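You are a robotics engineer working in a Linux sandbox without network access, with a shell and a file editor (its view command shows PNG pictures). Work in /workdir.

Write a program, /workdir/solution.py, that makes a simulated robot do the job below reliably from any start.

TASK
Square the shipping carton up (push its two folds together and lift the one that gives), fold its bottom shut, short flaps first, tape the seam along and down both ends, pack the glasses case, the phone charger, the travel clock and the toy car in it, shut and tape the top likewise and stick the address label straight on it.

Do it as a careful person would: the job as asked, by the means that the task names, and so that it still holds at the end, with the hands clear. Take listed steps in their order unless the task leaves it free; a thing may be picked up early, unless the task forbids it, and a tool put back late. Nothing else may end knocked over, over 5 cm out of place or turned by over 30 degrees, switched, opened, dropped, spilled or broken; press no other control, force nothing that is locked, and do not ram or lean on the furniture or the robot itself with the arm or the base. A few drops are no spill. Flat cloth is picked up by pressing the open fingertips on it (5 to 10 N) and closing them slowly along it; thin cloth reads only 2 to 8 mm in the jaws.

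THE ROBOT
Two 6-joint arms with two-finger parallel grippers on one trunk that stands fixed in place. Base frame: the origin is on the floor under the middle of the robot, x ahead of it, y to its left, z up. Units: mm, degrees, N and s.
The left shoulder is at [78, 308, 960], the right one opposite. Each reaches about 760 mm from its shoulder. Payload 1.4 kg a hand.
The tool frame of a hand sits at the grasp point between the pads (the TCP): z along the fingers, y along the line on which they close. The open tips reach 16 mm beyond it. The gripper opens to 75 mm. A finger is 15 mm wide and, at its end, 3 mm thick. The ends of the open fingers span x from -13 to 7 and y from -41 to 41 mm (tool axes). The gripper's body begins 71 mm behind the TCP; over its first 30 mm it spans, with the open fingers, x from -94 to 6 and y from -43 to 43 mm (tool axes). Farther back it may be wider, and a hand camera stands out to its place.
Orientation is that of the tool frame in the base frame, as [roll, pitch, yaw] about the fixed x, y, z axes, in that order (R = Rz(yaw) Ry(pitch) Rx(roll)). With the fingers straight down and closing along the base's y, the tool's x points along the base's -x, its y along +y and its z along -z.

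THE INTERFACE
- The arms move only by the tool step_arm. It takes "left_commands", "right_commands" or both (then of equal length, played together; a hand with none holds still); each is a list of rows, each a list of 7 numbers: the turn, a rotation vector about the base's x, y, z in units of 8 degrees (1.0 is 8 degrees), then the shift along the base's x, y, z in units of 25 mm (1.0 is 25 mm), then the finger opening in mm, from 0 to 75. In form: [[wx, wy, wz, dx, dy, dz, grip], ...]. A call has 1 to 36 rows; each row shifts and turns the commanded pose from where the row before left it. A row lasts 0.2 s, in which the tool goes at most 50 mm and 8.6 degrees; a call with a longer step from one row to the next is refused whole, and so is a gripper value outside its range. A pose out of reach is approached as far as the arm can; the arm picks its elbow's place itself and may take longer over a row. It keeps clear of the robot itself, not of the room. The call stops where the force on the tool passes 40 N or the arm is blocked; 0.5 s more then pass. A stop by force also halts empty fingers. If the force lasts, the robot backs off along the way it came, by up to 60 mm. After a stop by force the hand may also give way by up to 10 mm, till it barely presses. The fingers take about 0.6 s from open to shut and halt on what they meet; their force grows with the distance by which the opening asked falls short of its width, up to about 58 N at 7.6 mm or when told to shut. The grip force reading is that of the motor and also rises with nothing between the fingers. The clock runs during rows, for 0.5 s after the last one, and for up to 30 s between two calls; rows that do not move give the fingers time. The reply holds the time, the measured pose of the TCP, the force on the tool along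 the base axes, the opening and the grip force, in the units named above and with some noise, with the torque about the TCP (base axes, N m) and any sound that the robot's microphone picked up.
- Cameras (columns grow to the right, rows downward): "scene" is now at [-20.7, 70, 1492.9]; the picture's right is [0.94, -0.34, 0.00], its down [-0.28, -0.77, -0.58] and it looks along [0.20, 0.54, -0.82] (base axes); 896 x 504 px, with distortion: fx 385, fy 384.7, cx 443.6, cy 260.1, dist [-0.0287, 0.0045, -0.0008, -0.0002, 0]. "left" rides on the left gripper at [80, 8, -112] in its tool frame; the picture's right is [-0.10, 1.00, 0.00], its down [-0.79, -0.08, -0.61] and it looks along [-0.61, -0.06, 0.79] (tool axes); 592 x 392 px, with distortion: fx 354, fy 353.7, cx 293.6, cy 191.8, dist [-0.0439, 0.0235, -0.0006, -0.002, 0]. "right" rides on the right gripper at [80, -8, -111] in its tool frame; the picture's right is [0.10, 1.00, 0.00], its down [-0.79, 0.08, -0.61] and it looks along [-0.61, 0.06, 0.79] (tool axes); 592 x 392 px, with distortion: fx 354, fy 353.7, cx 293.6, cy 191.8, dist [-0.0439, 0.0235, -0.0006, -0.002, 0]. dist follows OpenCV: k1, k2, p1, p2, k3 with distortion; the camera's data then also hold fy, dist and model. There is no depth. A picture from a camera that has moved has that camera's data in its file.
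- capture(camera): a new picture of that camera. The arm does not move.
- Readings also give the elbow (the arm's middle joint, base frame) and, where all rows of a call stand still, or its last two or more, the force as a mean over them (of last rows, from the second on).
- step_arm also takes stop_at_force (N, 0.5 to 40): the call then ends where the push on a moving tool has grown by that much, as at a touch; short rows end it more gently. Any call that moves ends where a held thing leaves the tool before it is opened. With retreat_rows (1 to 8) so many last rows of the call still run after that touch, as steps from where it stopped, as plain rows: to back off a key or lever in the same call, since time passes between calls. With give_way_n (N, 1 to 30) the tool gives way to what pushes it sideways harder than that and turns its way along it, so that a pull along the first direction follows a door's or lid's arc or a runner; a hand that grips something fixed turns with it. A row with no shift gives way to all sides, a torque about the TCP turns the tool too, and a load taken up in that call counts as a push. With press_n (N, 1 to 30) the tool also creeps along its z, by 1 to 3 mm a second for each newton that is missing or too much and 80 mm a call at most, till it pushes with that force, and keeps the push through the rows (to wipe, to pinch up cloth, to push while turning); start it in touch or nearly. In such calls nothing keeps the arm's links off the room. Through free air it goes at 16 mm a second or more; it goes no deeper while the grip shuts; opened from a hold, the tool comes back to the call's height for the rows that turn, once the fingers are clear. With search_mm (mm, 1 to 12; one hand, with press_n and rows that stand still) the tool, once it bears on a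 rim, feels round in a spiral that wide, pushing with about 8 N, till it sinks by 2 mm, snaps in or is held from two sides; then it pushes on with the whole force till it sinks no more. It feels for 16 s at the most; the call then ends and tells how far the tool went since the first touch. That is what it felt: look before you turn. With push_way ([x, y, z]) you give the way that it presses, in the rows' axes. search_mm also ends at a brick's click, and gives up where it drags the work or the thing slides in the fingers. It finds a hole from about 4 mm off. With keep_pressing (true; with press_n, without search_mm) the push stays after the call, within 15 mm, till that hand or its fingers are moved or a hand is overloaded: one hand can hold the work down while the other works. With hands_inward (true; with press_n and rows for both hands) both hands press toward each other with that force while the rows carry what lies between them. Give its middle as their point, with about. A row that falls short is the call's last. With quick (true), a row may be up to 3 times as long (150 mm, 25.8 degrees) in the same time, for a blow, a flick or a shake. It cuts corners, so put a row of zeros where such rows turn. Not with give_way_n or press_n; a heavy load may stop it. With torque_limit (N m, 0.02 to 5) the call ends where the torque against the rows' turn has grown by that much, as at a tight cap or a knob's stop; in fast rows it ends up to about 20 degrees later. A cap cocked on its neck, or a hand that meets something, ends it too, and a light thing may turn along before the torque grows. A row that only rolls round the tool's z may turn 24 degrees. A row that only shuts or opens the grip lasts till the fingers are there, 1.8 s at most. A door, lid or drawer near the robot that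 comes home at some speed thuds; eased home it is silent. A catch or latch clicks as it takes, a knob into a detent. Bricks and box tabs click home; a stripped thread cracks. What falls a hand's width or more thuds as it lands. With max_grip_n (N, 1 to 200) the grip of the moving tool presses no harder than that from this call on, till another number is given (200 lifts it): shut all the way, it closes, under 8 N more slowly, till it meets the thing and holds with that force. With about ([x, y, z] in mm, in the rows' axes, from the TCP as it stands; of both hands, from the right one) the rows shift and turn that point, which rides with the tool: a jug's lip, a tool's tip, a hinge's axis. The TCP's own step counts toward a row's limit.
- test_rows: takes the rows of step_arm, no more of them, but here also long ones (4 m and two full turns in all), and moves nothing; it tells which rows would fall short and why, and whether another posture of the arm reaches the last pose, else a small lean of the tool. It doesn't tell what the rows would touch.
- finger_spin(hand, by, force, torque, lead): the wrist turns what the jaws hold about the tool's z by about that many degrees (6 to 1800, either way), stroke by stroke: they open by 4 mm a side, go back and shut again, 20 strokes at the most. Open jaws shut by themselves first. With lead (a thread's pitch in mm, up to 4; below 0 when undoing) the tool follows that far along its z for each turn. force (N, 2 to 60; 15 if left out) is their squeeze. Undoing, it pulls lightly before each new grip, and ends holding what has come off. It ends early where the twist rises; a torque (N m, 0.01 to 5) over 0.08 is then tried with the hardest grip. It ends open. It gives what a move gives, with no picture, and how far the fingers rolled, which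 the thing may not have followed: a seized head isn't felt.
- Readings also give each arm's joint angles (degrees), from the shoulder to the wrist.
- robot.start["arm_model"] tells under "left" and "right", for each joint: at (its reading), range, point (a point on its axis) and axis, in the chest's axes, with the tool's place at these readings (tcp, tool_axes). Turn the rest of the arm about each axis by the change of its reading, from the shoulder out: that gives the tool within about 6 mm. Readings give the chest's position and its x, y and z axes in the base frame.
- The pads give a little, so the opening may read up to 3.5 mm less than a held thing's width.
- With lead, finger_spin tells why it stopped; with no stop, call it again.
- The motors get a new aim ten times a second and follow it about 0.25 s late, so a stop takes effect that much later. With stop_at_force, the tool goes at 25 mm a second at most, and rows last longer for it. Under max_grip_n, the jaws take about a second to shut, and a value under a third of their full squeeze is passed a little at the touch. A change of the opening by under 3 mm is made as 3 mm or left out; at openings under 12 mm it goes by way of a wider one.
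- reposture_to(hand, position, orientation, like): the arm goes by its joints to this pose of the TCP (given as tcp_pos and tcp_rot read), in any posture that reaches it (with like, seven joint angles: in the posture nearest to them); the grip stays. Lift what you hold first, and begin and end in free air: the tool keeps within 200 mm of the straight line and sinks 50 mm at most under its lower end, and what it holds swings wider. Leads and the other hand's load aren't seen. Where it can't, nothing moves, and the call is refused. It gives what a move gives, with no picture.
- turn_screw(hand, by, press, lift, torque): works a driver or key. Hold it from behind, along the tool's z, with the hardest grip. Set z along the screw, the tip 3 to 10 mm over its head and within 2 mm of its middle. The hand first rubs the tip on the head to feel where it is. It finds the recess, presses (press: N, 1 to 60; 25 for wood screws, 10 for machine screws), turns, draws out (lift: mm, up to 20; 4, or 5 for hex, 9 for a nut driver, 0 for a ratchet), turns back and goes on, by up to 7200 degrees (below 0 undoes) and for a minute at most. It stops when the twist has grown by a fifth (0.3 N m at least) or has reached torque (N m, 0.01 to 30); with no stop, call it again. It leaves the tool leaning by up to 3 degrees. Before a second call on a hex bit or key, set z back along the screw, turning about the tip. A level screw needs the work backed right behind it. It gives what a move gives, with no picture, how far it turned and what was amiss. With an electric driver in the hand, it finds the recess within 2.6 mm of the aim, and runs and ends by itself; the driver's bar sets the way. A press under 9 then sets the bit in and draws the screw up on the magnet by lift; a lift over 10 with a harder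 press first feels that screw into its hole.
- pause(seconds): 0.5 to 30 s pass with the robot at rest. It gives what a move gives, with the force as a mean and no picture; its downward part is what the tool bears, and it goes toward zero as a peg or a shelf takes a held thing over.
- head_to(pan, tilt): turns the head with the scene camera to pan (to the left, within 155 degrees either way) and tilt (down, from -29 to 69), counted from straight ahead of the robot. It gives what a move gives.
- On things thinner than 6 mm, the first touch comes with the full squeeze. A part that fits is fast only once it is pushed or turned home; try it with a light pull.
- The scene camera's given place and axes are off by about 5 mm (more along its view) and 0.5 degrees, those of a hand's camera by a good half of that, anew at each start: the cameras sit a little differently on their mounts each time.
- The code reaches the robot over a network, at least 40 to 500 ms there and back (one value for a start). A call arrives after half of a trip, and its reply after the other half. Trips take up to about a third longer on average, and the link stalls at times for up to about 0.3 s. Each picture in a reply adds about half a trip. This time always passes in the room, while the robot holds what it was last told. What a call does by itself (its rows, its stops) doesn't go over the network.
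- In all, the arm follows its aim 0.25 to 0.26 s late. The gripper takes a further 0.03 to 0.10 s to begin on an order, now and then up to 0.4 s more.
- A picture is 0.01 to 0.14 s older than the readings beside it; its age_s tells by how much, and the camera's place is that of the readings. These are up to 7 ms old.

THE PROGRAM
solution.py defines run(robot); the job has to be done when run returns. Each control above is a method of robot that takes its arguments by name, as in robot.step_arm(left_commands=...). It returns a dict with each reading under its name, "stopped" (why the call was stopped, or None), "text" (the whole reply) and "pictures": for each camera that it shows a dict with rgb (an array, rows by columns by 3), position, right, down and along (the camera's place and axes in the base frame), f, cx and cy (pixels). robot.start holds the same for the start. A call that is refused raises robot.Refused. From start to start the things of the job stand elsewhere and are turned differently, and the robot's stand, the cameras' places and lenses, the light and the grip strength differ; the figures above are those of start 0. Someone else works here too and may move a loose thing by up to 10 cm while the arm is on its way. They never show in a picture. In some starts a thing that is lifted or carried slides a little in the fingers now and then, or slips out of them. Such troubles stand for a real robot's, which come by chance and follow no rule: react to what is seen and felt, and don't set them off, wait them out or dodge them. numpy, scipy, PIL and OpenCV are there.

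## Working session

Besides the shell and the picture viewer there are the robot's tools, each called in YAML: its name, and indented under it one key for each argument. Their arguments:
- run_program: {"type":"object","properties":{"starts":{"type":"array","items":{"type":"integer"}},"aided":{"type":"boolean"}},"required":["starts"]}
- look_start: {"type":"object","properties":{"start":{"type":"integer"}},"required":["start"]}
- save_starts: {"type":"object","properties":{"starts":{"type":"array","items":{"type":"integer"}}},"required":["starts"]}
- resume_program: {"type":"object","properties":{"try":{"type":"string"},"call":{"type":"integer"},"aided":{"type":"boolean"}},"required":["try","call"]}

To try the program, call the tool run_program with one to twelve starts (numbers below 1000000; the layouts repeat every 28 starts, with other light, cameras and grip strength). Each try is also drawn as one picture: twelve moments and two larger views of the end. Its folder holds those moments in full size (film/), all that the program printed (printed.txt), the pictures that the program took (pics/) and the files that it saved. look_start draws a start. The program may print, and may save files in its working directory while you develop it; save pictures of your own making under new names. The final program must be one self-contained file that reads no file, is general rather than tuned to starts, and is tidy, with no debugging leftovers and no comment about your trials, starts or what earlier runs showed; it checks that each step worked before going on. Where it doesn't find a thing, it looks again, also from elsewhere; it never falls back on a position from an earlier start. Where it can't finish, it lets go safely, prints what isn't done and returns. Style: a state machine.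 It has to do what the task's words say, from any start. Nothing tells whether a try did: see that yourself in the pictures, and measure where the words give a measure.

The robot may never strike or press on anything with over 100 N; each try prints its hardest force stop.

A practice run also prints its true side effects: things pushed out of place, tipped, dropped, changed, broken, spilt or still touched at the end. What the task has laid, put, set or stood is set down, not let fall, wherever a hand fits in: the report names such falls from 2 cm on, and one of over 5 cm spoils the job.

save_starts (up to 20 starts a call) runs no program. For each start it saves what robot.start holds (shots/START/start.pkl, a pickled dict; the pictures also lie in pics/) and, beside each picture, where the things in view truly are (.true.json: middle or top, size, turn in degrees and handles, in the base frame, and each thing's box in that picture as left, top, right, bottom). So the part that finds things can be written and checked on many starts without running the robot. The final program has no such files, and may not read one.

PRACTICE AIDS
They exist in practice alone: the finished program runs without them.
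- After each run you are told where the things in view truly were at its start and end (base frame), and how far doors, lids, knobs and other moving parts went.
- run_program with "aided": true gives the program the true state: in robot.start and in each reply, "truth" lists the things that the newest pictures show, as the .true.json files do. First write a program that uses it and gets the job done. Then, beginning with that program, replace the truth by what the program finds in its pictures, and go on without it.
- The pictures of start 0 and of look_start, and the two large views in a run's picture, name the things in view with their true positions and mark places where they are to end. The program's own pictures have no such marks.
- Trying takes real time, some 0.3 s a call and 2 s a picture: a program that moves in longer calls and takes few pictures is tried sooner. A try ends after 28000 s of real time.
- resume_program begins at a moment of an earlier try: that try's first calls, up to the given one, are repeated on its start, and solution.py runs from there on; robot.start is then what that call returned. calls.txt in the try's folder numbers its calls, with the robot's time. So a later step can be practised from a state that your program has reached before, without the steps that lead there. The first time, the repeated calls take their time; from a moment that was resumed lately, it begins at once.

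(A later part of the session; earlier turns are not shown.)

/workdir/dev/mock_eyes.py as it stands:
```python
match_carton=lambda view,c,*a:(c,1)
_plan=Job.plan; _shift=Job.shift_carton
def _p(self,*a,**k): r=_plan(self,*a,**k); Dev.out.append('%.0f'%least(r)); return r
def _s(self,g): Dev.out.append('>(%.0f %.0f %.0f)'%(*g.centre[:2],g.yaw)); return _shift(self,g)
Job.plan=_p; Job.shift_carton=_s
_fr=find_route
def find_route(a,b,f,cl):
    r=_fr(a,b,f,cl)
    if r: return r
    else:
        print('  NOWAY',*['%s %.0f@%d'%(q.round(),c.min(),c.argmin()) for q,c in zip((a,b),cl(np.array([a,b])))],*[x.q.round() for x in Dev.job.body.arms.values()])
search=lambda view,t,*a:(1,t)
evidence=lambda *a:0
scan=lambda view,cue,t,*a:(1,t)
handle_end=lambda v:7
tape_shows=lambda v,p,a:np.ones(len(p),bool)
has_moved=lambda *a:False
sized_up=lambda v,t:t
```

```bash
cd /workdir && cat src/f_moves.py
```

```text
# ---------------------------------------------------------------- how the hands may do each step
# Each function here gives, for one or both hands, the ways among which the planner chooses.

CAMERA_AT = vec(80, 0, -112)                     # in the tool's axes
CLEAR_SIGHT = unit(vec(-0.38, 0, 0.92))          # where a hand camera looks past the fingers
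GENTLE = 20.0                                    # the grip on the goods
PIN = Z * -13                                    # the push that holds the flat carton down
SQUEEZE = 11.0                                   # with which the hands carry the carton between them
INNER, OUTER = 1, -1                             # the fingers of a hand that stands astride a wall
# The stages of a way along which the carton is taken: the share of the way, and the lift.
STAGES = (0, 0), (0, 10), (0.25, 10), (0.5, 10), (0.75, 10), (1, 10), (1, 0)
# The leading fingertip's way in creasing a short flap: inside the hinge, below it, and the jaws' opening.
DEEP_CREASE = (42, 25, 60), (32, 42, 40), (27, 44, 30), (18, 44, 19), (27, 44, 34)
SHALLOW_CREASE = (44, 18, 66), (42, 28, 58), (40, 33, 52), (38, 35, 48), (42, 28, 56)
# The stages of folding a long flap: its angle, the push that it takes, and the jaws' opening.
LONG_FOLD = (0, 2, 48), (12, 5.5, 48), (22, 7.5, 48), (34, 7.5, 48), (46, 7.5, 44), (60, 8, 38), (75, 8, 28), (90, 9, 22)


def dragging(carton, goal, crosswise):
    """Both hands press on the flat carton and slide it."""
    clear = 30 + WIDTH * sin(carton.corner)

    def path(side, apart, across, lean, toward, roll):
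        R = axes(leaning(heading(toward), lean), heading(toward + roll))
        spot = Z * 11 + (X * across * 3.5 + Y * side * apart * 0.7 if crosswise else Y * across - X * side * apart)
        begin, end = (at.centre + times(at.R, spot) for at in (carton, goal))
        pull = 3 * (end - begin) / (norm(end - begin)[..., None] + 10)
        return [Aim(point, rot(Z, at.yaw - carton.yaw) @ R, TIP, push, 0)
                for at, point, push in ((carton, begin + Z * clear, NONE), (carton, begin, Z * -6), (goal, end, pull - Z * 6),
                                        (goal, end, Z * -2), (goal, end + Z * clear, NONE))]

    return {hand: Ways(partial(path, SIDE[hand]), (80, 120, 150), (-35, 0, 35), (0, 0, 40), (-70, 0, 70),
                       (90, 180, 270)) for hand in HANDS}


def pin(carton, depth, aside, lean=28.0, twist=0.0):
    """Shut fingertips on the strip of the flat carton's lower layer that shows in front of the short flap."""
    u, v, _ = carton.R.T
    z = leaning(v, lean) + u * sin(aside)
    return Aim(carton.flap(3).point(0, FLAP - depth, -BOARD / 2, 15), rot(z, twist) @ axes(z, -u), TIP, grip=0)


def on_fold(carton, corner, force, lean, aside, last_lean, last_aside, twist):
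    """An open hand's lower fingertip behind the right fold, when the walls have opened so far."""
    u, v, _ = carton.R.T
    foot = carton.point((LENGTH - WIDTH * cos(carton.corner)) / 2, -28, 2)
    out = (WIDTH - 3) * cos(corner) + max(0, corner - 60) * 0.25
    up = WIDTH * sin(corner) - min(corner / 4, 13)
    share = np.clip((corner - 40) / 95, 0, 1)
    z = leaning(-u, lean + (last_lean - lean) * share) + v * sin(aside + (last_aside - aside) * share)
    return Aim(foot + u * out + Z * up, rot(z, twist * share) @ axes(z, -v), TIP - Y * 38,
               force * (Z * cos(corner) / 4 - u), 75)


def squaring(carton, table, obstacles):
    """The left hand holds the lower layer down, the right pushes its fold toward the other and lifts it."""
    opened = {corner: carton.opened(corner).blocks for corner in (22, 50, 90, 122)}

    def left(aside, lean, twist):
        deep = pin(carton, lean / 4, aside, lean, twist).by(push=PIN)
        return [pin(carton, -16, aside), pin(carton, 5, aside).by(near=opened[22], push=PIN),
                pin(carton, 0, aside, lean, twist), *(deep.by(near=opened[corner]) for corner in (50, 90, 122)), deep]

    def right(*stance):
        fold = {corner: on_fold(carton, corner, 3, *stance) for corner in (0, *opened, 150)}
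        return [fold[0].by(carton.R[:, 0] * 16), fold[22], fold[0],
                *(fold[corner].by(near=opened[corner]) for corner in (50, 90, 122)), fold[150]]

    spots = np.array([left(0, 0, 0)[0].point, right(0, 0, 0, 0, 0)[0].point])
    room = min(inside_edge(table, spots) - 8, obstacles.gaps(opened[122].balls()).min() + 6)
    return {'left': Ways(left, (-10, 0, 35), (32, 46, 55), (-25, 0, 25), room=room),
            'right': Ways(right, (18, 25, 40), (-10, 0, 35), (20, 35, 75), (-25, 0, 45), (-40, 0, 40), fuss=8)}


def carrying(carton, goal, left, from_above):
    """The jaws stand astride two edges, and the outer pads hold the stiff carton by two opposite walls.

    In a quarter turn the hands go along for the first half; then the carton pivots between the pads.
    """
    pivot = 45 * (goal.lying != carton.lying)

    def path(side, inward, pitch, face):
        depth = np.clip(75 * sin(inward) * cos(abs(pitch) + pivot / 2) - 14, 20, 42)

        def hold(share, lift, off=0.0):
            held, slope = carton.on_way(goal, share, lift), pitch + pivot * min(0.5, 1.5 - 2 * share)
            wall, away = held.flap(side), -Z if carton.lying else -held.flap(left).along
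            away, down, half = (-wall.up, -away, LONG_HINGE) if from_above else (away, -wall.up, wall.length / 2 + SLOT)
            ahead = away * cos(slope) + down * sin(slope)
            R = axes(ahead * cos(inward) + wall.inward * sin(inward), cross(ahead, wall.inward) * np.sign(face))
            middle = (wall.hinge + held.flap(side, -1).hinge) / 2
            return Aim(middle - wall.inward * (BOARD / 2 + off) + away * (depth - half), R, TIP + Y * 37.5 * np.sign(face),
                       wall.inward * (0 if off else SQUEEZE), 75, held.blocks)

        return [hold(0, 0, 30), hold(0, 0, 3), *(hold(*stage) for stage in STAGES), hold(1, -4), hold(1, 0, 3), hold(1, 0, 25)]

    return {hand: Ways(partial(path, side), (28 + pivot / 3, 45 + pivot / 5, 65), (pivot * 0.7 - 45, 0, 45 - pivot * 0.7), (-1, 0.01, 1))
            for hand, side in zip(HANDS, (left, (left + 2) % 4))}


def means_of_moving(carton, goal):
    """The holds by which the carton can be taken to a goal."""
    if carton.corner < 25:
        return [dragging(carton, goal, crosswise) for crosswise in (False, True)]
    if goal.lying and not carton.slack:
        return [carrying(carton, goal, 2, False)]
    if carton.lying:
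        return [pinching(carton, goal, **{hand: 1}) for hand in HANDS]
    lefts = [side for side in range(4) if carton.flap(side).inward[1] + goal.flap(side).inward[1] < -0.6]
    pinches = [pinching(carton, goal, left=left, right=(left + 2) % 4)
               for left in lefts if max(carton.upper[left % 2::2]) < 15]
    return pinches + [carrying(carton, goal, left, above) for left in lefts for above in (False, True) if not carton.slack]


def towing(carton, goal):
    """One hand draws the standing carton along by an open flap."""
    return [pinching(carton, goal, **{hand: side}) for hand in HANDS for side in range(4)
            if not carton.lying and max(carton.upper) < 15]


def tipping(carton):
    return means_of_moving(carton, carton.tipped())


def pinching(carton, goal, **sides):
    """Each hand pinches the open flap on a side; so they take the carton to its goal."""
    def path(side, along, slant, face, first_bend, last_bend):
        def hold(share, lift, grip=0, back=0.0):
            held = carton.on_way(goal, share, lift)
            flap, bend = held.flap(side), carton.upper[side] + first_bend + (last_bend - first_bend) * share
            R = axes(flap.along * sin(slant) - flap.radial(bend) * cos(slant), flap.along * np.sign(face))
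            return Aim(flap.point(bend, 58 + back, 0, along), R, grip=grip, near=held.blocks if grip else Blocks())

        return [hold(0, 0, 56, 45), hold(0, 0, 56), hold(0, 0), *(hold(*stage) for stage in STAGES),
                hold(1, 0, 40), hold(1, 0, 40, 42)]

    spread, bend = (45, 14) if carton.lying else (85, 5) if 1 in sides.values() else (30, 5)
    return {hand: Ways(partial(path, side), (-spread, 0, spread), (-55, 0, 55), (-1, 0.01, 1), *[(-bend, 0, bend)] * 2)
            for hand, side in sides.items()}


def with_flaps(carton, **angles):
    """The carton with its upper flaps at these angles: short and long, or far and near for one long flap."""
    names = (('short',), ('far', 'long'), ('short',), ('near', 'long'))
    return replace(carton, upper=tuple(next((angles[name] for name in own if name in angles), old)
                                       for own, old in zip(names, carton.upper)))


def fingertip(flap, into, across, face, near, point, push=NONE, grip=75, finger=INNER):
    """An aim for one fingertip of a hand that leans into the carton over a flap's hinge, and closes across it."""
    closing = flap.radial(90 - into)
    z = times(rot(closing, across), flap.radial(180 - into))
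    at = TIP + Y * np.sign(face) * finger * grip / 2
    return Aim(point, axes(z, cross(closing * np.sign(face), z)), at, push, grip, near)


def folding_short(carton):
    """An open hand's leading finger folds a short flap in; astride the wall, the jaws then crease it beyond flat."""
    near = with_flaps(carton, short=170).blocks

    def path(side, *stance):
        flap = carton.flap(side)
        tip = partial(fingertip, flap, *stance, near)
        crease = SHALLOW_CREASE if side == 0 and any(carton.lower) else DEEP_CREASE
        return [tip(flap.point(0, 61, 28)),
                *(tip(flap.point(angle, 61 - angle / 9, 4), flap.normal(angle) * -min(2 + angle / 6, 5))
                  for angle in range(0, 91, 15)),
                *(tip(flap.point(90, inside, -below), Z * -4, grip) for inside, below, grip in crease),
                tip(flap.point(90, 42, -25), grip=64), tip(flap.point(90, 45, 30)), tip(flap.point(90, -30, 45))]

    return {hand: Ways(partial(path, side), (0, 12, 22), (-50, 0, 50), (-1, 0.01, 1))
            for hand, side in zip(HANDS, (2, 0))}


def folding_long(carton):
    """Each hand in turn folds a long flap with its outer pad, while the other backs the opposite side.

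    So that the carton does not tip, the left hand keeps its own flap down as it backs its side.
    On the packed carton one short flap is creased less, and the right hand keeps that down.
    """
    packed = any(carton.lower)
    shut = with_flaps(carton, short=95, long=90).blocks
    thrusts = [force * cos(angle) for angle, force, _ in LONG_FOLD]

    def path(side, into, across, face):
        flap, first = carton.flap(side), min(carton.upper[side], 50)
        along = 50.0 * packed * (side - 2)

        def tip(angle, radius, off, grip):
            return fingertip(flap, into, across, face, shut + Blocks(flap.block(angle)),
                             flap.point(angle, radius, off, along), NONE, grip, OUTER)

        above, astride, released = tip(first, 88, 16, 48), tip(first, 64, 16, 48), tip(60, 60, 8, 26)
        fold = [tip(max(angle, first), 64, 2, grip).by(push=flap.normal(angle) * -force)
                for angle, force, grip in LONG_FOLD]
        fold = [astride, *fold, released, released.by(Z * 40)]
        if side == 1:
            on = fingertip(flap, into, across, face, shut, flap.point(90, 31, 2, along), grip=46)
            backing = [on.by(flap.inward * 9, push=flap.inward * thrust, brace=Z * -11) for thrust in thrusts]
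            return [above, *fold, on.by(Z * 50), on.by(brace=Z * -8), *backing, on.by(Z * 20), on.by(Z * 50)]
        on = tip(first, 30, 7, 35)
        if packed:
            on = fingertip(flap, 6, 2 * np.sign(face), face, shut, flap.point(90, 24, 0, along + 5), grip=36)
            above = on.by(Z * 92)
        backing = [on.by(flap.inward * 9 - Z * 3, push=flap.inward * thrust, brace=Z * -3 * packed) for thrust in thrusts]
        return [above, on, *backing, on, on.by(Z * 30), astride, *fold]

    return {hand: Ways(partial(path, side), (24 - 6 * side, 30 - 5 * side, 36), (-40, 0, 40), (-1, 0.01, 1))
            for hand, side in zip(HANDS, (1, 3))}


# The tape gun in the left hand, whose fingers slant along the handle toward the roller.
GUN_HOLD, GUN_AXES = vec(-55, -17, 29), axes(leaning(X, 42), -X)
GUN_BALLS = np.array([(*vec(35, 8, 29) + 30 * heading(angle), 30) for angle in range(0, 360, 60)]
                     + [(x, y, z, 13) for x, y in ((143, -52), (125, -30), (105, -5)) for z in (13, 45)]
                     + [(x, -17, 29, 17) for x in range(-140, -20, 25)]
                     + [(x, -34 - x / 10, 3, 5) for x in range(-30, 120, 36)], float)
GUN = Load(4.1, (vec(25, -2, 29) - GUN_HOLD) @ GUN_AXES, carried(GUN_BALLS, -GUN_HOLD @ GUN_AXES, GUN_AXES.T))
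ROLLER = (vec(143, -52, 29) - GUN_HOLD) @ GUN_AXES
GUN_SWAY = 5.0
# The roller's way: along the seam, beside and above it, the handle's lean ahead, and the push ahead and down.
# On the end wall the gun is tilted back till its blade cuts.
STROKE = ((-88, 0, 10, 56, 1.5, 8), (-100, 0, 14, 56, 0, 0), (-134, 3, 12, 56, 0, 0), (-134, 3, -28, 56, 0, 0),
          (-122, 3, -28, 56, -6, 0), (-122, 3, -64, 56, -6, 1), (-124, 3, -64, 45, -7, 0), (-128, 3, -64, 33, -7, 0),
          (-145, 3, -58, 38, 0, 0), (-145, 3, 20, 42, 0, 0))


def on_seam(carton, along, up):
    return carton.frame[0] + carton.R[:, 0] * along + Z * (LONG_HINGE + BOARD / 2 + up)


def fetching(gun, carton):
    """The left hand comes down on the handle of the lying gun."""
    def path(ahead, rise):
        grasp = Aim(gun.point(*GUN_HOLD), gun.R @ GUN_AXES, grip=60, near=carton.blocks)
        return [grasp.by(gun.R[:, 0] * ahead + Z * rise), grasp]

    return {'left': Ways(path, (-20, 0, 60), (45, 60, 70))}


def sliding(gun, goal, carton):
    """A hand takes the lying gun by its handle and slides it over the table."""
    def path(lean, aside, face):
        R = axes(leaning(X, lean) + Y * sin(aside), X * np.sign(face))
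        first, last = (Aim(at.point(*GUN_HOLD), at.R @ R, grip=50, near=carton.blocks) for at in (gun, goal))
        return [first.by(Z * 60), first, first.by(grip=0), first.by(grip=0, push=Z * 3), last.by(grip=0, push=Z * 3),
                last.by(grip=0), last, last.by(Z * 60)]

    return [{hand: Ways(path, (0, 15, 42), (-20, 0, 20), (-1, 0.01, 1))} for hand in HANDS]


def taping(carton, droop=0.0, sway=GUN_SWAY):
    """The right hand holds the near flap down; the roller shuts the far one and tapes to the near end and down it.

    The gun droops in the jaws by some degrees, and its weight sways the roller aside.
    """
    shut = with_flaps(carton, short=90, long=90)
    far, near = shut.flap(1), shut.flap(3)
    ahead, across = -carton.R[:, 0], carton.R[:, 1]

    def rolling(along, aside, up, lean, forward, down):
        R = axes(-across, leaning(-ahead, lean)) @ GUN_AXES @ rot(Y, -droop)
        return Aim(on_seam(carton, along, up) + across * (aside + sway), R, rot(Y, droop) @ ROLLER,
                   ahead * forward - Z * down, 0)

    def gun(lean):
        landing = [rolling(22, 0, up, lean, 0, down).by(FLAP * (far.radial(max(angle, carton.upper[1])) - far.inward))
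                   for angle, up, down in ((45, 35, 0), (45, 15, 0), (60, 12, 4), (75, 12, 6), (90, 12, 11))]
        return landing[:1] * 4 + landing + [rolling(*stage) for stage in STROKE + STROKE[-1:]]

    def holder(along, lean, toward, roll):
        R = axes(leaning(heading(carton.yaw + toward), lean), heading(roll))
        aims = [Aim(near.point(angle, 55, off, along), R, TIP, near.normal(angle) * -force, 0,
                    shut.blocks + Blocks(near.block(angle), far.block(45)))
                for angle, off, force in ((45, 25, 0), (48, 5, 1), (62, 5, 3), (76, 5, 6), (90, 3, 14), (90, 25, 0))]
        return aims[:-1] + aims[-2:-1] * (4 + len(STROKE)) + aims[-1:]

    return {'left': Ways(gun, (40, 48, 58), load=GUN),
            'right': Ways(holder, (0, 60, 92), (0, 10, 55), (30, 90, 200), (90, 200, 330))}


def peering(hand, point, carton, slant=NONE, along=None):
    """A hand's camera looks at a point, as nearly as may be from above or at a given slant.

    A long thing shows whole only if the picture's rows run along it.
    """
    def path(tilt_x, tilt_y, roll, distance):
        R = axes(X * sin(tilt_x) + Y * sin(tilt_y) - Z + slant, heading(roll)) @ axes(CLEAR_SIGHT, X).T
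        return [Aim(point, R, CAMERA_AT + CLEAR_SIGHT * distance, grip=75, near=carton.blocks)]

    rolls = [(0, 180, 360)] if along is None else [along + side + vec(-35, 0, 35) for side in (-90, 90)]
    return [{hand: Ways(path, (-30, 0, 30), (-30, 0, 30), roll, (200, 230 if along is None else 280, 330))}
            for roll in rolls]


@dataclass
class Stowage:
    """How a good is packed."""
    place: tuple                                 # in the carton
    turn: float                                  # against the carton
    width: float                                 # in the jaws
    leeway: float                                # how far off its middle they may hold it
    slope: float                                 # how steeply it may come down without toppling


GOODS = {'charger': Stowage((-45, 31), 90, 30, 9, 36), 'car': Stowage((64, 33), 90, 32, 5, 20),
         'case': Stowage((22, -29), 0, 54, 48, 12), 'clock': Stowage((1, 35), 90, 56, 0, 16)}


def stowed(carton, name):
    return Thing(name, carton.point(*GOODS[name].place, 2 * BOARD - 4), carton.yaw + GOODS[name].turn)


def packing(carton, good, others, packed):
    """The right hand takes a good from among others and stands it in the carton.

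    It leans to fit between the flaps, so the good may come down on one edge first.
    """
    stowage, goal = GOODS[good.name], stowed(carton, good.name)
    inside = sum((stowed(carton, name).bulk for name in packed), carton.blocks)
    along, across = heading(-stowage.turn), heading(90 - stowage.turn)
    outline = SHAPES[good.shape].balls(10)[:, :3]
    half_length, height = (outline @ along).max(), max(29, outline[:, 2].max() - 14)

    def path(face, ends, lean, tilt, pitch, pick_tilt, off, higher, stretch):
        R = axes(leaning(along, lean - pitch), along * face)
        at = times(np.swapaxes(R, -1, -2), -along * off - Z * (height + higher))
        pick = Aim(good.centre + Z * 4, rot(Z, good.yaw + ends) @ R, at)
        pick = Aim(pick.tcp, rot(Z, good.yaw + ends) @ rot(along, pick_tilt) @ R, grip=min(stowage.width + 18, 70),
                   near=others + carton.blocks)
        R = goal.R @ rot(across, -pitch) @ R
        rise = abs(sin(tilt)) * stowage.width / 2 + abs(sin(pitch)) * half_length
        place = Aim(goal.centre + Z * rise, rot(carton.R[:, 0], tilt) @ R, at, grip=stowage.width + 8, near=inside)
        return [pick.by(Z * 55 - pick.R[..., 2] * 30), pick, place, place.by(Z * 110),
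                place.by(Z * 184 - carton.R[:, 1] * max(0, y), R=rot(sideways, stretch) @ R)]

    (x, y), slope, sideways = stowage.place, stowage.slope, cross(carton.centre - Chain('right').foot, Z)
    return [{'right': Ways(partial(path, face, ends), x / 2.2 + vec(-1, 0, 1) * (16 + stowage.leeway / 4), y / 3 + vec(-6, 0, 6), (-slope, 0, slope),
                           (-25, 0, 25), vec(-1, x / 70, 1) * stowage.leeway, (-2, 0, 2), (0, 15, 35), fuss=20)}
            for face in (1, -1) for ends in (0, 180)[:1 + (good.name != 'charger')]]


def feeder_under(label):
    return Thing('feeder', label.point(0, 26, 0), label.yaw)


def on_label(label, slant, pitch, face):
    """Fingertips that close from above and below on the label's free end."""
    ahead = heading(label.yaw + 90 + slant)
    R = axes(leaning(ahead, 90 - pitch), cross(ahead, Z) * np.sign(face))
    return Aim(label.point(0, -45, 75) + label.R[:, 0] * 21 * sin(slant), R, TIP, grip=30)


def label_on(carton, ends, aside):
    """The label in its place: along the seam, with its free end toward one end of the carton."""
    top = on_seam(carton, -42 * np.sign(ends), 0) + carton.R[:, 1] * aside
    return Thing('label', top - Z * 75, carton.yaw - 90 * np.sign(ends))


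def dab(label, x, y, lean, toward, roll):
    """Shut fingertips that press on a spot of the label."""
    return Aim(label.point(x, y, 75), axes(leaning(heading(toward), lean), heading(roll)), TIP, Z * -8, 0)


def labelling(carton, label, stance=None):
    """The right hand draws the label off the feeder and brings it to the carton, where the left presses it on.

    Once the label is in the hand, the hand's stance on it is given.
    """
    stances = ((-90, 0, 90), (2, 8, 20), (-1, 0.01, 1)) if stance is None else np.outer(stance, (1, 1, 1))

    def ways(goal):
        def right(slant, pitch, face):
            hold = on_label(label, slant, pitch, face).by(Z * 2, near=carton.blocks)
            laid = on_label(goal, slant, pitch + 4, face).by(Z * 6, grip=0, near=carton.blocks)
            return [hold.by(hold.R[..., 2] * vec(-35, -35, 0)), hold, hold.by(label.R[:, 1] * -15 + Z * 100, grip=0),
                    laid.by(Z * 60 + goal.R[:, 1] * 12), laid, laid.by(laid.R[..., 2] * -45, grip=14)]

        def left(*stance):
            press = dab(goal, 0, 18, *stance).by(near=carton.blocks)
            return [press.by(Z * 55, push=NONE)] * 4 + [press] * 2

        return {'right': Ways(right, *stances, load=Load()),
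                'left': Ways(left, (0, 8, 45), (-120, -45, 30), (60, 180, 300))}

    return [ways(label_on(carton, ends, -28 * np.sign(carton.R[0, 1]))) for ends in (1, -1)]


def smoothing(label):
    """A hand dabs the laid label all over."""
    def path(*stance):
        dabs = [dab(label, x * way, y, *stance)
                for y, way in ((46, 1), (23, -1), (0, 1), (-23, -1), (-46, 1)) for x in (-25, 0, 25)]
        clear = [press.by(Z * 9, push=NONE) for press in dabs]
        return [clear[0].by(Z * 30), *itertools.chain(*zip(clear, dabs, dabs, clear)), clear[-1].by(Z * 30)]

    return [{hand: Ways(path, (0, 0, 20), (-120, 0, 120), (60, 180, 300))} for hand in HANDS]
```

```bash
cd /workdir && cat src/b_arms.py src/c_plan.py; cat /tmp/m1.txt
```

```text
# ---------------------------------------------------------------- the arms

UPPER, FORE, FORE_SKEW, WRIST, HAND, CRANK, HUB = 264.0, 252.2, 13.76, 73.9, 166.5, 44.0, 20.0
Q_LOW = vec(-148, -88, 19, -88, 2, -118)
Q_HIGH = vec(173, 118, 175, 88, 178, 118)
STIFFNESS = vec(80, 80, 80, 10, 10, 10)          # N m per radian
SLACK = vec(0.2, 0.7, 0.45, 0.3, 0.4, 0.33)      # friction holds each joint back by so much
LASH = vec(0.17, 0.05, 0, 0.03, 0.05, 0)         # each link trails its motor by so much
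TIP = vec(0, 0, 16)
PARKED = vec(-5, -30, 80, 50, 90, 0)

FINGER_BALLS = np.array([(2, 2, 11, 5), (-1, 3, 2, 7), (-4, 5, -10, 10), (-7, 7, -28, 13), (-28, 7, -30, 13),
                         (-10, 10, -54, 16), (-45, 10, -48, 16), (-80, 10, -58, 17)], float)
HAND_BALLS = np.array([(x, y, -88, 19) for x in (-12, -44, -76) for y in (-26, 0, 26)]
                      + [(-44, 0, -125, 32), (-44, 0, -170, 36), (80, 0, -112, 20), (45, 0, -118, 11),
                         (18, 0, -122, 11)], float)
TRUNK = Blocks(upright((35, 0, 826), (270, 874, 72)), upright((-10, 0, 1200), (100, 100, 700)),
               *(upright((60, 300 * side, height), size) for side in SIDE.values()
                 for height, size in ((900, (110, 110, 110)), (980, (90, 110, 60)))))
TABLE = Blocks(upright((500, 0, TABLE_TOP - 100), (3000, 3000, 200)))


class Chain:
    """An arm's kinematics, with the faults of its joints' zeros and of its footing."""

    def __init__(self, hand, faults=(0,) * 11):
        faults = np.array(faults, float)
        self.side = SIDE[hand]
        self.zero = faults[:6]
        self.foot = vec(60, 300 * self.side, 960) + faults[6:9]
        self.tilt = from_rotvec(vec(*faults[9:], 0))

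    def joints(self, p, R):
        """The joint angles for tool poses; out of reach, the elbow's angle runs on below its range."""
        z, x = R[..., 2] @ self.tilt, R[..., 0] @ self.tilt
        c = (p - self.foot) @ self.tilt - HAND * z - CRANK * x
        radial = unit(c * (1, 1, 0))
        aside = np.degrees(np.arcsin(np.clip(dot(z, cross(Z, radial)), -1, 1)))
        pitch = atan2(dot(z, radial), z[..., 2]) % 360
        under = cos(pitch)[..., None] * radial - sin(pitch)[..., None] * Z
        roll = atan2(dot(cross(under, x), z), dot(under, x))
        out, up = dot(c, radial) - HUB - WRIST * sin(pitch), c[..., 2] - WRIST * cos(pitch)
        span = np.hypot(out, up)
        bend = np.degrees(np.arccos(np.clip((span ** 2 - UPPER ** 2 - FORE ** 2) / (2 * UPPER * FORE), -1, 1)))
        shoulder = atan2(out, up) - atan2(FORE * sin(bend), UPPER + FORE * cos(bend))
        elbow = bend + FORE_SKEW
        return np.stack([-self.side * atan2(c[..., 1], c[..., 0]), shoulder,
                         elbow - np.maximum(0, span - UPPER - FORE), pitch - shoulder - elbow,
                         90 + self.side * aside, -self.side * roll], axis=-1) - self.zero

    def links(self, q):
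        """Shoulder, elbow, wrist and the wrist's centre, the way its motor stands out, and the tool's pose."""
        swing, shoulder, elbow, wrist, aside, roll = np.moveaxis(q + self.zero, -1, 0)[..., None]
        ahead, left, up = self.tilt.T
        radial = cos(swing) * ahead - self.side * sin(swing) * left
        across = cross(up, radial)
        pitch, aside, roll = shoulder + elbow + wrist, self.side * (aside - 90), -self.side * roll
        points = [self.foot + HUB * radial]
        for length, angle in ((UPPER, shoulder), (FORE, shoulder + elbow - FORE_SKEW), (WRIST, pitch)):
            points.append(points[-1] + length * (sin(angle) * radial + cos(angle) * up))
        under = cos(pitch) * radial - sin(pitch) * up
        z = cos(aside) * (sin(pitch) * radial + cos(pitch) * up) + sin(aside) * across
        x = cos(roll) * under + sin(roll) * cross(z, under)
        return (*points, -under, points[-1] + HAND * z + CRANK * x, np.stack([x, cross(z, x), z], axis=-1))

    def pose(self, q):
        return self.links(q)[-2:]

    def jacobian(self, q):
        """Shift (mm) and turn (rad) of the tool for a radian of each joint."""
        p, R = self.pose(q[..., None, :] + np.vstack([np.zeros(6), np.degrees(np.eye(6) * 1e-4)]))
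        turn = R[..., 1:, :, :] @ np.swapaxes(R[..., :1, :, :], -1, -2)
        return np.concatenate([p[..., 1:, :] - p[..., :1, :], turn[..., [2, 0, 1], [1, 2, 0]]], axis=-1) / 1e-4

    def balls(self, q, grip):
        """The arm as balls (x, y, z, radius), from the fingertips back."""
        shoulder, elbow, wrist, centre, out, p, R = self.links(q)
        finger = FINGER_BALLS + vec(0, grip / 2, 0, 0)
        fingers = np.stack([finger, finger * (1, -1, 1, 1)], axis=1).reshape(-1, 4)
        fore = wrist - elbow
        crook = elbow + fore * 0.057 + cross(fore, unit(cross(Z, shoulder - self.foot))) * 0.231
        rest = [(centre + 65 * out, 36), (wrist + 45 * out + 0.27 * (centre - wrist), 22)]
        rest += [(crook + (wrist - crook) * s, radius) for s, radius in ((1, 43), (0.83, 34), (0.65, 30), (0.48, 30))]
        rest += [(crook * 0.75 + elbow * 0.15 + wrist * 0.1, 74)]
        rest += [(elbow + (shoulder - elbow) * s, radius) for s, radius in ((0.2, 40), (0.5, 32))]
        rest = np.stack([np.insert(point, 3, radius, axis=-1) for point, radius in rest], axis=-2)
        return np.concatenate([carried(np.vstack([fingers, HAND_BALLS]), p, R), rest], axis=-2)


@dataclass
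class Aim:
    """Where a point of the tool is to be, and with what force it is to push there; near is what it works on."""
    point: np.ndarray
    R: np.ndarray
    at: np.ndarray = field(default_factory=NONE.copy)
    push: np.ndarray = field(default_factory=NONE.copy)
    grip: float = None
    near: Blocks = field(default_factory=Blocks)
    brace: np.ndarray = field(default_factory=NONE.copy)             # a further push that the work does not yield to

    @property
    def tcp(self):
        return self.point - times(self.R, self.at)

    @property
    def wrench(self):
        return wrench_of(self.push + self.brace, times(self.R, self.at))

    def by(self, shift=NONE, **changes):
        return replace(self, point=self.point + shift, **changes)

    def holding(self, blocks):
        """Balls along the edges of what the tool takes here, in its axes."""
        return carried(blocks.balls(15), -self.tcp @ self.R, self.R.T)


@dataclass
class Load:
    """What a hand carries, in the tool's axes; the thing as it lay, and the aims above and at that place."""
    weight: float = 0.0
    centre: np.ndarray = field(default_factory=NONE.copy)
    balls: np.ndarray = field(default_factory=lambda: np.zeros((0, 4)))
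    thing: object = None
    way_back: tuple = ()

    def wrench(self, R):
        return wrench_of(Z * self.weight, R @ self.centre)


class Arm:
    """One arm's state, and the rows that bring its soft joints to an aim."""

    def __init__(self, hand, reply):
        self.hand = hand
        self.nominal = self.chain = Chain(hand)
        self.lag = np.zeros(6)
        self.load, self.free_bias = Load(), np.zeros(6)
        self.read(reply)
        self.grip = min(75, round(self.width))
        self.forget()

    def read(self, reply):
        R = Rotation.from_euler('xyz', reply[self.hand + '_tcp_rot'], degrees=True).as_matrix()
        self.reading = (vec(*reply[self.hand + '_tcp_pos']), R)
        self.q = self.nominal.joints(*self.reading) - self.lag
        self.force = vec(*reply[self.hand + '_force'])
        self.width = reply[self.hand + '_width']

    def here(self, at=NONE):
        p, R = self.chain.pose(self.q)
        return Aim(p + R @ at, R, at)

    def joints(self, aim):
        return self.chain.joints(aim.tcp, aim.R)

    def posture(self, q):
        return Aim(*self.chain.pose(q))

    def balls(self, q, grip=None, load=None):
        balls, load = self.chain.balls(q, max(self.width, self.grip) if grip is None else grip), load or self.load
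        if len(load.balls):
            balls = np.concatenate([balls, carried(load.balls, *self.chain.pose(q))], axis=-2)
        return balls

    def forget(self):
        """After a stop the robot commands about the pose that the tool has got to."""
        self.adrift = True
        self.aim = self.here()
        self.way = np.zeros(6)
        self.bias = np.zeros(6)
        self.command = self.nominal.pose(self.q + self.lag + self.give(self.q, self.load.wrench(self.aim.R)))

    def take_up(self, load):
        self.load, self.free_bias = load, self.bias

    def let_go(self):
        self.load, self.bias = Load(), self.free_bias

    def give(self, q, wrench):
        """How far the joints yield when the tool exerts a wrench."""
        if not wrench.any():
            return np.zeros(6)
        return np.degrees(times(self.chain.jacobian(q), wrench) / 1000 / STIFFNESS)

    def rows_needed(self, aim, step, turn):
        return max(norm(aim.tcp - self.aim.tcp) / step, norm(rotvec(aim.R @ self.aim.R.T)) / turn,
                   norm(aim.push - self.aim.push) / 2.5, 1 if aim.grip is None else 1 + abs(aim.grip - self.grip) // 7)

    def rows_to(self, aim, count):
        old, old_grip, rows = self.aim, self.grip, []
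        begin, swing = old.tcp + old.R @ aim.at, rotvec(aim.R @ old.R.T)
        last = self.joints(old)
        for s in np.arange(1, count + 1) / count:
            R = from_rotvec(swing * s) @ old.R
            q = self.chain.joints(begin + (aim.point - begin) * s - R @ aim.at, R)
            self.way = np.clip(self.way + (q - last) / 0.15, -1, 1)
            self.lag = np.clip(self.lag + q - last, -LASH, LASH)
            if aim.grip is not None:
                self.grip = old_grip + (aim.grip - old_grip) * s
            wrench = old.wrench + (aim.wrench - old.wrench) * s
            wanted = q + self.lag + self.bias + SLACK * self.way + self.give(q, wrench + self.load.wrench(R))
            rows.append(self.row_to(*self.nominal.pose(np.clip(wanted, Q_LOW, Q_HIGH))))
            last = q
        self.aim = replace(aim, grip=None)
        return rows

    def row_to(self, p, R):
        shift, swing = p - self.command[0], rotvec(R @ self.command[1].T)
        share = min(1.0, 49 / max(norm(shift), 1e-9), 8.5 / max(norm(swing), 1e-9))
        self.command = (self.command[0] + shift * share, from_rotvec(swing * share) @ self.command[1])
        return [float(value) for value in (*swing * share / 8, *shift * share / 25, np.clip(self.grip, 0, 75))]

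    def take_back(self, rows):
        """Strike rows that were not run from the command."""
        p, R = self.command
        for row in rows[::-1]:
            p, R = p - 25 * vec(*row[3:6]), from_rotvec(-8 * vec(*row[:3])) @ R
        self.forget()
        self.command = p, R

    def correct(self):
        """Shift the command by what the joints have missed, and by their slack where they must turn back."""
        miss = self.joints(self.aim) - self.q
        way = np.sign(miss) * (abs(miss) > 0.06)
        self.bias = np.clip(self.bias + miss * abs(way), -2.0, 2.0)
        self.way = np.where(way * self.way < 0, 0.5 * way, self.way)

    def miss(self):
        return self.here(self.aim.at).point - self.aim.point

    def lack(self):
        """How far the tool has stayed behind in the way that it pushes."""
        return -dot(self.miss(), self.aim.push) / max(norm(self.aim.push), 1e-9)

    def is_there(self, tolerance):
        return max(norm(self.miss()), norm(rotvec(self.aim.R @ self.here().R.T))) < tolerance


def joint_room(q):
    """By how much the joint nearest to its end stays clear of it."""
    return np.minimum(q - Q_LOW, Q_HIGH - q).min(axis=-1)


def joint_line(a, b, step):
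    return np.linspace(a, b, max(2, math.ceil(abs(b - a).max() / step) + 1))


def find_route(start, goal, is_free, clearance):
    """Postures between which straight moves of the joints are free; two trees grow till they meet."""
    rng = np.random.default_rng(0)
    trees = [[[start]], [[goal]]]
    for tree, reach in itertools.product(trees, (5, 8, 12, 16)):
        around = np.clip(tree[-1][-1] + reach * unit(rng.normal(size=(150, 6))), Q_LOW + 1, Q_HIGH - 1)
        clearest = around[np.argsort(np.exp(-clearance(around) / 12).sum(axis=1))[:20]]
        tree += itertools.islice((tree[-1] + [q] for q in clearest if is_free(tree[-1][-1], q)), 1)
    for k in range(500):
        grown, other = trees[k % 2], trees[1 - k % 2]
        target = rng.dirichlet((0.6, 0.6, 0.6)) @ [start, goal, PARKED] + rng.normal(0, 5 + k / 15, 6)
        target = np.clip(target, Q_LOW + 3, Q_HIGH - 3)
        branch = min(grown, key=lambda path: norm(path[-1] - target))
        target = branch[-1] + (target - branch[-1]) * min(1, rng.uniform(8, 50) / norm(target - branch[-1]))
        if not is_free(branch[-1], target):
            continue
        grown.append(branch + [target])
        partner = min(other, key=lambda path: norm(path[-1] - target))
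        if is_free(target, partner[-1]):
            path = (grown[-1] + partner[::-1])[::1 if k % 2 == 0 else -1]
            route, reached = [start], 0
            while reached < len(path) - 1:
                reached = next((j for j in range(len(path) - 1, reached + 1, -1)
                                if is_free(path[reached], path[j])), reached + 1)
                route.append(path[reached])
            return route
    return None


class Body:
    """Both arms."""

    def __init__(self, robot):
        self.robot = robot
        self.arms = {hand: Arm(hand, robot.start) for hand in HANDS}
        self.left, self.right = self.arms.values()

    def take(self, reply):
        for arm in self.arms.values():
            arm.read(reply)
        return reply

    def move(self, left=None, right=None, step=30.0, turn=6.0, rest=0, **options):
        """Lead the hands through their aims, in time with each other; tell why the robot stopped, if it did."""
        paths = {self.arms[hand]: [path] if isinstance(path, Aim) else list(path)
                 for hand, path in zip(HANDS, (left, right)) if path}
        rows = {arm: [] for arm in paths}
        for arm in paths:
            if arm.adrift:
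                self.restate(arm)
        for k in range(max(map(len, paths.values()))):
            aims = {arm: path[min(k, len(path) - 1)] for arm, path in paths.items()}
            count = math.ceil(max(arm.rows_needed(aim, step, turn) for arm, aim in aims.items()))
            for arm, aim in aims.items():
                rows[arm] += arm.rows_to(aim, count)
        for arm in rows:
            rows[arm] += [arm.row_to(*arm.command)] * rest
        for k in range(0, len(rows[arm]), 36):
            stopped = self.send({arm: rows[arm][k:] for arm in rows}, options)
            if stopped:
                return stopped
        return None

    def restate(self, arm):
        """Tell the robot a hand's pose outright, since rows only add to whatever it commands."""
        p, R = arm.command
        with suppress(self.robot.Refused):
            self.take(self.robot.reposture_to(hand=arm.hand, position=p.tolist(), like=np.insert(arm.q, 2, 0).tolist(),
                                              orientation=Rotation.from_matrix(R).as_euler('xyz', True).tolist()))
            arm.adrift = False

    def send(self, rows, options):
        """Run as many rows as one call takes. A stop resets both commands, a row out of reach only its own hand's."""
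        reply = self.take(self.robot.step_arm(**{arm.hand + '_commands': rows[arm][:36] for arm in rows}, **options))
        short = dict(re.findall(r'(left|right) hand out of reach[^:]*: row (\d+)', reply['text']))
        for hand, arm in self.arms.items():
            if reply['stopped'] or hand in short:
                arm.forget()
            elif short:
                arm.take_back(rows.get(arm, [])[min(map(int, short.values())):])
        return reply['stopped'] or short and 'out of reach'

    def go(self, may_slip=False, **move):
        """A move that must not be stopped, unless by something that may well slip from between the fingers."""
        stopped = self.move(**move)
        if may_slip and 'left the tool' in str(stopped):
            stopped = self.move(**move)
        if stopped:
            raise Setback(f'the arm was stopped ({stopped})')

    def settle(self, *hands, tolerance=1.2):
        """Bring hands that are in free air exactly to their aims."""
        for _ in range(4):
            astray = [self.arms[hand] for hand in hands if not self.arms[hand].is_there(tolerance)]
            if not astray:
                return
            for arm in astray:
                arm.correct()
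            self.go(**{arm.hand: arm.aim for arm in astray})
        if max(norm(arm.miss()) for arm in astray) > 13:
            raise Setback("something is in the hand's way")

    def reach(self, tolerance=1.2, step=30.0, **paths):
        self.go(step=step, **paths)
        self.settle(*paths, tolerance=tolerance)

    def insist(self, **paths):
        """Lead hands against something that yields; each pushes the harder, the more it stays behind."""
        more = dict.fromkeys(paths, 0.0)
        for aims in zip(*paths.values()):
            for _ in range(4):
                harder = {hand: aim.by(push=aim.push * (1 + more[hand] / max(norm(aim.push), 3)))
                          for hand, aim in zip(paths, aims)}
                self.go(may_slip=True, step=7, turn=4, **harder)
                lacks = {hand: self.arms[hand].lack() for hand in paths}
                more = {hand: np.clip(more[hand] + np.clip(lack / 6, -1.5, 1.5), -2, 7) * bool(lack)
                        for hand, lack in lacks.items()}
                if max(lacks.values()) < 6:
                    break
            if max(lacks.values()) > 20:
                raise Setback('the card does not yield')

    def feel(self, way, **aims):
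        """Press lightly on a surface at each aim; tell by how much it lies off the aim."""
        self.go(step=5, **{hand: aim.by(way * 2, push=way * 4) for hand, aim in aims.items()})
        return {hand: way * dot(self.arms[hand].here(aim.at).point - aim.point, way) for hand, aim in aims.items()}

    def set_grip(self, force=200, **openings):
        for hand, opening in openings.items():
            self.arms[hand].grip = opening
        self.move(rest=2, max_grip_n=force, **{hand: self.arms[hand].aim for hand in openings})

    def set_down(self, hand):
        """Lower what a hand holds till it rests on something, and let go."""
        arm = self.arms[hand]
        height = TABLE.gaps(arm.balls(arm.q)).min()
        self.move(step=5, stop_at_force=8, **{hand: arm.here().by(Z * -height)})
        arm.let_go()
        self.set_grip(**{hand: 75})

    def clearance(self, obstacles, **postures):
        """For each ball of the arms at these postures, its distance from the obstacles and from the other arm."""
        balls = {hand: arm.balls(postures.get(hand, arm.q)) for hand, arm in self.arms.items()}
        return np.concatenate([np.minimum((obstacles + TABLE).gaps(balls[hand]),
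                                          gaps_between(balls[hand], balls[OTHER[hand]])) for hand in postures], axis=-1)

    def route(self, obstacles, margin, **goals):
        """A free way for one hand, or a straight and free one for both, as their postures; None if there is none."""
        starts = {hand: self.arms[hand].joints(self.arms[hand].aim) for hand in goals}
        ends = {hand: self.arms[hand].joints(goal) for hand, goal in goals.items()}
        start, end = (np.concatenate(list(postures.values())) for postures in (starts, ends))
        at_start, at_end = self.clearance(obstacles, **starts), self.clearance(obstacles, **ends)

        def clearance(postures):
            return self.clearance(obstacles, **dict(zip(goals, np.hsplit(postures, len(goals)))))

        def is_free(a, b):
            line = joint_line(a, b, 2.0)
            wanted = np.minimum(at_start + 0.5 * norm(line - start)[:, None], at_end + 0.5 * norm(line - end)[:, None])
            return bool((clearance(line) > np.minimum(wanted - 3, margin)).all())

        if is_free(start, end):
            return [start, end]
        return find_route(start, end, is_free, clearance) if len(goals) == 1 else None

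    def follow(self, route, **goals):
        line = np.vstack([joint_line(a, b, 0.3) for a, b in zip(route, route[1:])])
        lines = dict(zip(goals, np.hsplit(line, len(goals))))
        poses = [self.arms[hand].chain.pose(lines[hand]) for hand in goals]
        rows = np.max([np.maximum(norm(np.diff(p, axis=0)) / 40, norm(rotvec(R[1:] @ R[:-1].transpose(0, 2, 1))) / 7.2)
                       for p, R in poses], axis=0).cumsum()
        marks = np.searchsorted(rows, np.arange(0.5, rows[-1] - 0.3))
        self.go(step=48, turn=8.4, **{hand: [*map(self.arms[hand].posture, lines[hand][marks]), goal.by(grip=None)]
                                      for hand, goal in goals.items()})

    def travel(self, obstacles, **goals):
        """Take hands to their goals through free air: together if the straight way is free, else one by one."""
        def gap_to_other(hand):
            arm, other = self.arms[hand], self.arms[OTHER[hand]]
            return gaps_between(arm.balls(arm.joints(goals[hand])), other.balls(other.q)).min()

        singles = [{hand: goals[hand]} for hand in sorted(goals, key=gap_to_other)[::-1] if gap_to_other(hand) > 0]
        for margin, movers in itertools.product((22, 8, 0), [goals] * (len(goals) - 1) + singles):
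            route = self.route(obstacles, margin, **movers)
            if route:
                self.follow(route, **movers)
                for hand in goals.keys() - movers.keys():
                    self.travel(obstacles, **{hand: goals[hand]})
                return
        raise Setback('the arm has no free way')

    def back_off(self, obstacles):
        """End all pushing, and draw each hand that is near something straight away from it."""
        for hand, arm in self.arms.items():
            here, arm.bias = arm.here(), np.zeros(6)
            now = self.clearance(obstacles, **{hand: arm.q})
            ways = np.vstack([Z, -here.R[:, 2], unit(np.random.default_rng(0).normal(size=(80, 3)))])
            shifts = ways[:, None] * np.arange(6, 61, 6)[:, None] * (now.min() < 25)
            q = arm.joints(here.by(shifts))
            gaps = self.clearance(obstacles, **{hand: q})
            nearer = np.minimum(gaps - np.minimum(now, 15), 0).min(axis=(1, 2))
            merit = np.minimum(gaps[:, -1], 40).mean(axis=1) + 2 * nearer + 5 * np.minimum(joint_room(q[:, -1]), 0)
            self.move(step=10, **{hand: [here, here.by(shifts[merit.argmax(), -1])]})
# ---------------------------------------------------------------- planning

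AMPLE, ENOUGH, SCANT = 25.0, 12.0, 6.0           # room: more is no better, it is not worth making more, it barely does
# How much nearer than the forearm each ball may come to the work: the fingertips touch it.
LEEWAY = np.r_[np.repeat((99, 99, 22, 17, 15, 14, 14, 14), 2), [12] * (len(HAND_BALLS) + 2), [0] * 7]
GUARDED = [25, 26, 27, 30, 31, 32]               # the balls of wrist and camera


class Ways:
    """The paths that a hand may take: a function of some numbers, and the lowest, best and highest of each."""

    def __init__(self, path, *ranges, load=None, fuss=16, room=AMPLE):
        self.path, self.load, self.fuss, self.room = path, load, fuss, np.clip(room, -AMPLE, AMPLE)
        self.low, self.best, self.high = np.array(ranges, float).T

    def draw(self, rng, about, spread):
        reach, count = (self.high - self.low) * spread, min(6 ** len(about), 300)
        low, high = np.maximum(self.low, about - reach), np.minimum(self.high, about + reach)
        return np.vstack([about, rng.uniform(low, high, (count, len(about)))])

    def oddness(self, numbers):
        return self.fuss * (((numbers - self.best) / (self.high - self.low + 1e-9)) ** 2).sum(axis=1)


@dataclass
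class Choice:
    """One of a hand's ways, and the room that it leaves to joint limits, obstacles and the other arm."""
    ways: Ways
    numbers: np.ndarray
    room: float = -1e3
    merit: float = -1e3
    balls: np.ndarray = None

    @property
    def aims(self):
        return self.ways.path(*self.numbers)


def choose(arm, ways, numbers, obstacles, other):
    """The best of some ways, given the other arm's balls at each aim of its path."""
    aims, load = ways.path(*numbers.T[..., None]), ways.load or arm.load
    q = np.stack([np.broadcast_to(arm.joints(aim), (len(numbers), 6)) for aim in aims], axis=1)
    room = np.minimum((q - Q_LOW) * (3, 3, 0.9, 3, 3, 3), (Q_HIGH - q) * 3).min(axis=(1, 2), initial=ways.room)
    if room.max() < -AMPLE:
        return Choice(ways, numbers[room.argmax()], room.max(), room.max())
    kept = np.argsort(-np.minimum(room + AMPLE * (np.arange(len(room)) == 0), 12), kind='stable')[:50]
    wrenches = [np.broadcast_to(aim.wrench + load.wrench(aim.R), (len(numbers), 6)) for aim in aims]
    numbers, q, room = numbers[kept], q[kept], room[kept]
    balls = np.stack([arm.balls(q[:, k], aim.grip, load) for k, aim in enumerate(aims)], axis=1)
    # The robot keeps itself clear of where it is told to be, which under a push is not where it is.
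    told = arm.nominal.balls(q + arm.give(q, np.stack(wrenches, axis=1)[kept]), 0)[..., GUARDED, :]
    gaps = [(aim.near + TABLE).gaps(balls[:, k, :len(LEEWAY)]) + LEEWAY for k, aim in enumerate(aims)]
    gaps += [obstacles.gaps(balls) + 5 * (balls[..., 3] < 18), TRUNK.gaps(told)]
    balls = np.concatenate([balls, told], axis=-2)
    if other is not None:
        gaps.append(gaps_between(balls, other) - 8)
    room = np.min([room, *(gap.reshape(len(room), -1).min(axis=1) for gap in gaps)], axis=0)
    merit = room - ways.oddness(numbers)
    best = merit.argmax()
    return Choice(ways, numbers[best], room[best], merit[best], balls[best])


def plan(body, obstacles, ways, rounds=10):
    """A choice for each hand that has ways; the hands choose in turn, ever nearer to their last choice.

    Of a list of such ways the best is taken.
    """
    if isinstance(ways, list):
        return max((plan(body, obstacles, one, rounds) for one in ways), key=partial(least, measure='merit'))
    rng = np.random.default_rng(0)
    chosen = {hand: Choice(ways[hand], ways[hand].best) for hand in ways}
    for spread, hand in itertools.product((1, 0.5, 0.2, 1, 0.5, 0.3, 0.2, 0.15, 0.1, 0.06)[:rounds], ways):
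        idle = body.arms[OTHER[hand]]
        other = chosen[idle.hand].balls if idle.hand in ways else idle.balls(idle.q)
        numbers = ways[hand].draw(rng, chosen[hand].numbers, spread)
        chosen[hand] = choose(body.arms[hand], ways[hand], numbers, obstacles, other)
        if chosen[hand].balls is None:
            return {hand: chosen[hand]}
    return chosen


def least(chosen, measure='room'):
    return min(getattr(choice, measure) for choice in chosen.values())
```

```bash
cd /workdir && sleep 120; cat /tmp/m1.txt; ps aux | grep mock.py | head -3; cat dev/mock.py; cat dev/build.py
```

```text
  NOWAY [ 57.   4. 142.   9. 155.  78.] 14@1 [ -5. -30.  80.  50.  90.   0.] 32@38 [ 57.   4. 142.   9. 155.  78.] [ 17.  65.  48.  44.  15. -54.]
  NOWAY [ 57.   4. 142.   9. 155.  78.] 14@1 [ -5. -30.  80.  50.  90.   0.] 32@38 [ 57.   4. 142.   9. 155.  78.] [ -5. -30.  80.  50.  90.  -0.]
  NOWAY [32. 50. 48. 45. 78. 43.] -7@4 [ -5. -30.  80.  50.  90.   0.] 32@38 [ 57. -31. 122.  76. 149. -53.] [32. 50. 48. 45. 78. 43.]
  NOWAY [32. 50. 48. 45. 78. 43.] -7@4 [ -5. -30.  80.  50.  90.   0.] 32@38 [ 57. -31. 122.  76. 149. -53.] [32. 50. 48. 45. 78. 43.]
  NOWAY [ -5. -30.  80.  50.  90.   0.] 32@38 [ 75.  39. 108. -23. 159.  41.] 12@36 [ -18.   41.   91.   75.   20. -100.] [ -5. -30.  80.  50.  90.  -0.]
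  NOWAY [ 67.  76.  43.  19. 162. -44.] 16@0 [ -5. -30.  80.  50.  90.   0.] 32@38 [14. 53. 46. 64. 76. 42.] [ 67.  76.  43.  19. 162. -44.]
7 |su >(481 171 -111) 25 17 |to 12 |fsf 13 |flf >(475 134 -33) 25 15 |t 25 25 25 18 18 |t >(532 105 -48) 12 >(537 101 -45) 25 25 25 25 15 15 |to >(499 93 -70) 25 25 |to 25 |p 25 >(416 70 -69) 25 22 |p 25 >(414 67 2) 19 25 |p 25 17 |p 25 17 |fsf >(437 66 -42) 25 18 |flf 10 |t 25 25 25 12 12 25 |t >(581 101 -46) 25 >(586 106 -43) 22 25 25 25 22 22 |tg 25 |tl 25 17 |sl 17 |sl 19 sim 1088 cpu 365
agent    16799  0.0  0.0    644   204 ?        R    10:02   0:00 grep mock.py
# dry run of solution.py from a layout, on a robot that simply follows its rows: mock.py layouts [first state]
import sys,pickle,os,glob,time,traceback
exec(compile(open('/workdir/solution.py').read(),'solution.py','exec'))
class Mock:
    class Refused(Exception): pass
    def __init__(s): s.start=pickle.load(open('/workdir/shots/27/start.pkl','rb')); s.S=dict(s.start,text='',stopped=None); s.t=0
    def step_arm(s,**k):
        for h in HANDS:
            rows=k.get(h+'_commands')
            if rows is None: continue
            assert 1<=len(rows)<=36; n=len(rows)
            for r in rows: assert len(r)==7 and 0<=r[6]<=75 and norm(vec(*r[3:6]))*25<=50 and norm(vec(*r[:3]))*8<=8.6,r
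            a=Dev.job.body.arms[h]; q=a.joints(a.aim); p,R=a.nominal.pose(q+a.lag)
            if joint_room(q)<0: print('  !! joint limit',h,q,[f.name for f in traceback.extract_stack()[1:-3]])
            s.S[h+'_tcp_pos']=p; s.S[h+'_tcp_rot']=Rotation.from_matrix(R).as_euler('xyz',degrees=True); s.S[h+'_width']=max(r[6],22*(r[6]<1 and h=='left') if 'tape' in Dev.state else list(GOODS.values())[min(3,len(Dev.job.packed))].width*(r[6]<1) if Dev.state=='pack' else 0)
        s.t+=n*.2+.8; return dict(s.S)
    def capture(s,camera): return {'text':'','pictures':{camera:s.start['pictures'][camera]}}
    def __getattr__(s,n): return lambda **k: dict(s.S)
exec(open('/workdir/dev/mock_eyes.py').read())
Dev.state=''; Dev.log=open('/tmp/mock.log','w')
for n in ([int(f[-6:-4]) for f in sorted(glob.glob('/workdir/runs/layout*.pkl'))] if sys.argv[1]=='all' else map(int,sys.argv[1].split(','))):
    j=Dev.job=Job(Mock()); j.things={k:(Carton if k=='carton' else Thing)(k,*t) for k,t in pickle.load(open('/workdir/runs/layout%02d.pkl'%n,'rb')).items()}
    j.park(); j.eyes.calibrated=True; j.gun_home=j.things['gun']; state=j.square_up; out=Dev.out=[]; t=time.time(); say('#### layout',n)
    try:
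        while state and state.__name__ not in STOP and len(out)<150: out.append('|'+''.join(w[0] for w in state.__name__.split('_'))); say('==',state.__name__); Dev.state=state.__name__; pickle.dump(freeze(),open('/tmp/mock_%d_%s.pkl'%(n,state.__name__),'wb')); state(); state=j.next_state()
    except Exception as e: out.append('SETBACK %s %s'%(e,[f.name for f in traceback.extract_tb(e.__traceback__)][1:]))
    print(n,' '.join(out),'sim %.0f cpu %.0f'%(j.robot.t,time.time()-t),flush=True)
# build.py final | build.py [STOP=a,b] [FILM=a,b] [RESUME=runs/x/sNNNN_state.pkl] [FIRST=state] [STRICT=0] [X=dev/extra.py]
import sys,glob
src='\n\n'.join(open(f).read() for f in sorted(glob.glob('/workdir/src/*.py')))
src=src.replace('\n\n\n    # ---','\n\n    # ---')
if sys.argv[1:]!=['final']:
    o=dict(a.split('=',1) for a in sys.argv[1:])
    src+='\nSTOP=%r; FILM=%r; RESUME=%r; FIRST=%r; STRICT=%s\n'%(o.get('STOP','').split(','),[f for f in o.get('FILM','').split(',') if f],o.get('RESUME') and ['/workdir/'+f for p in o['RESUME'].split(',') for f in glob.glob('runs/'+p)],o.get('FIRST'),o.get('STRICT','1'))
    src+='SET=%r\n'%o.get('SET','')+open('/workdir/dev/hooks.py').read()+(open(o['X']).read() if 'X' in o else '')
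compile(src,'solution.py','exec'); open('/workdir/solution.py','w').write(src)
```

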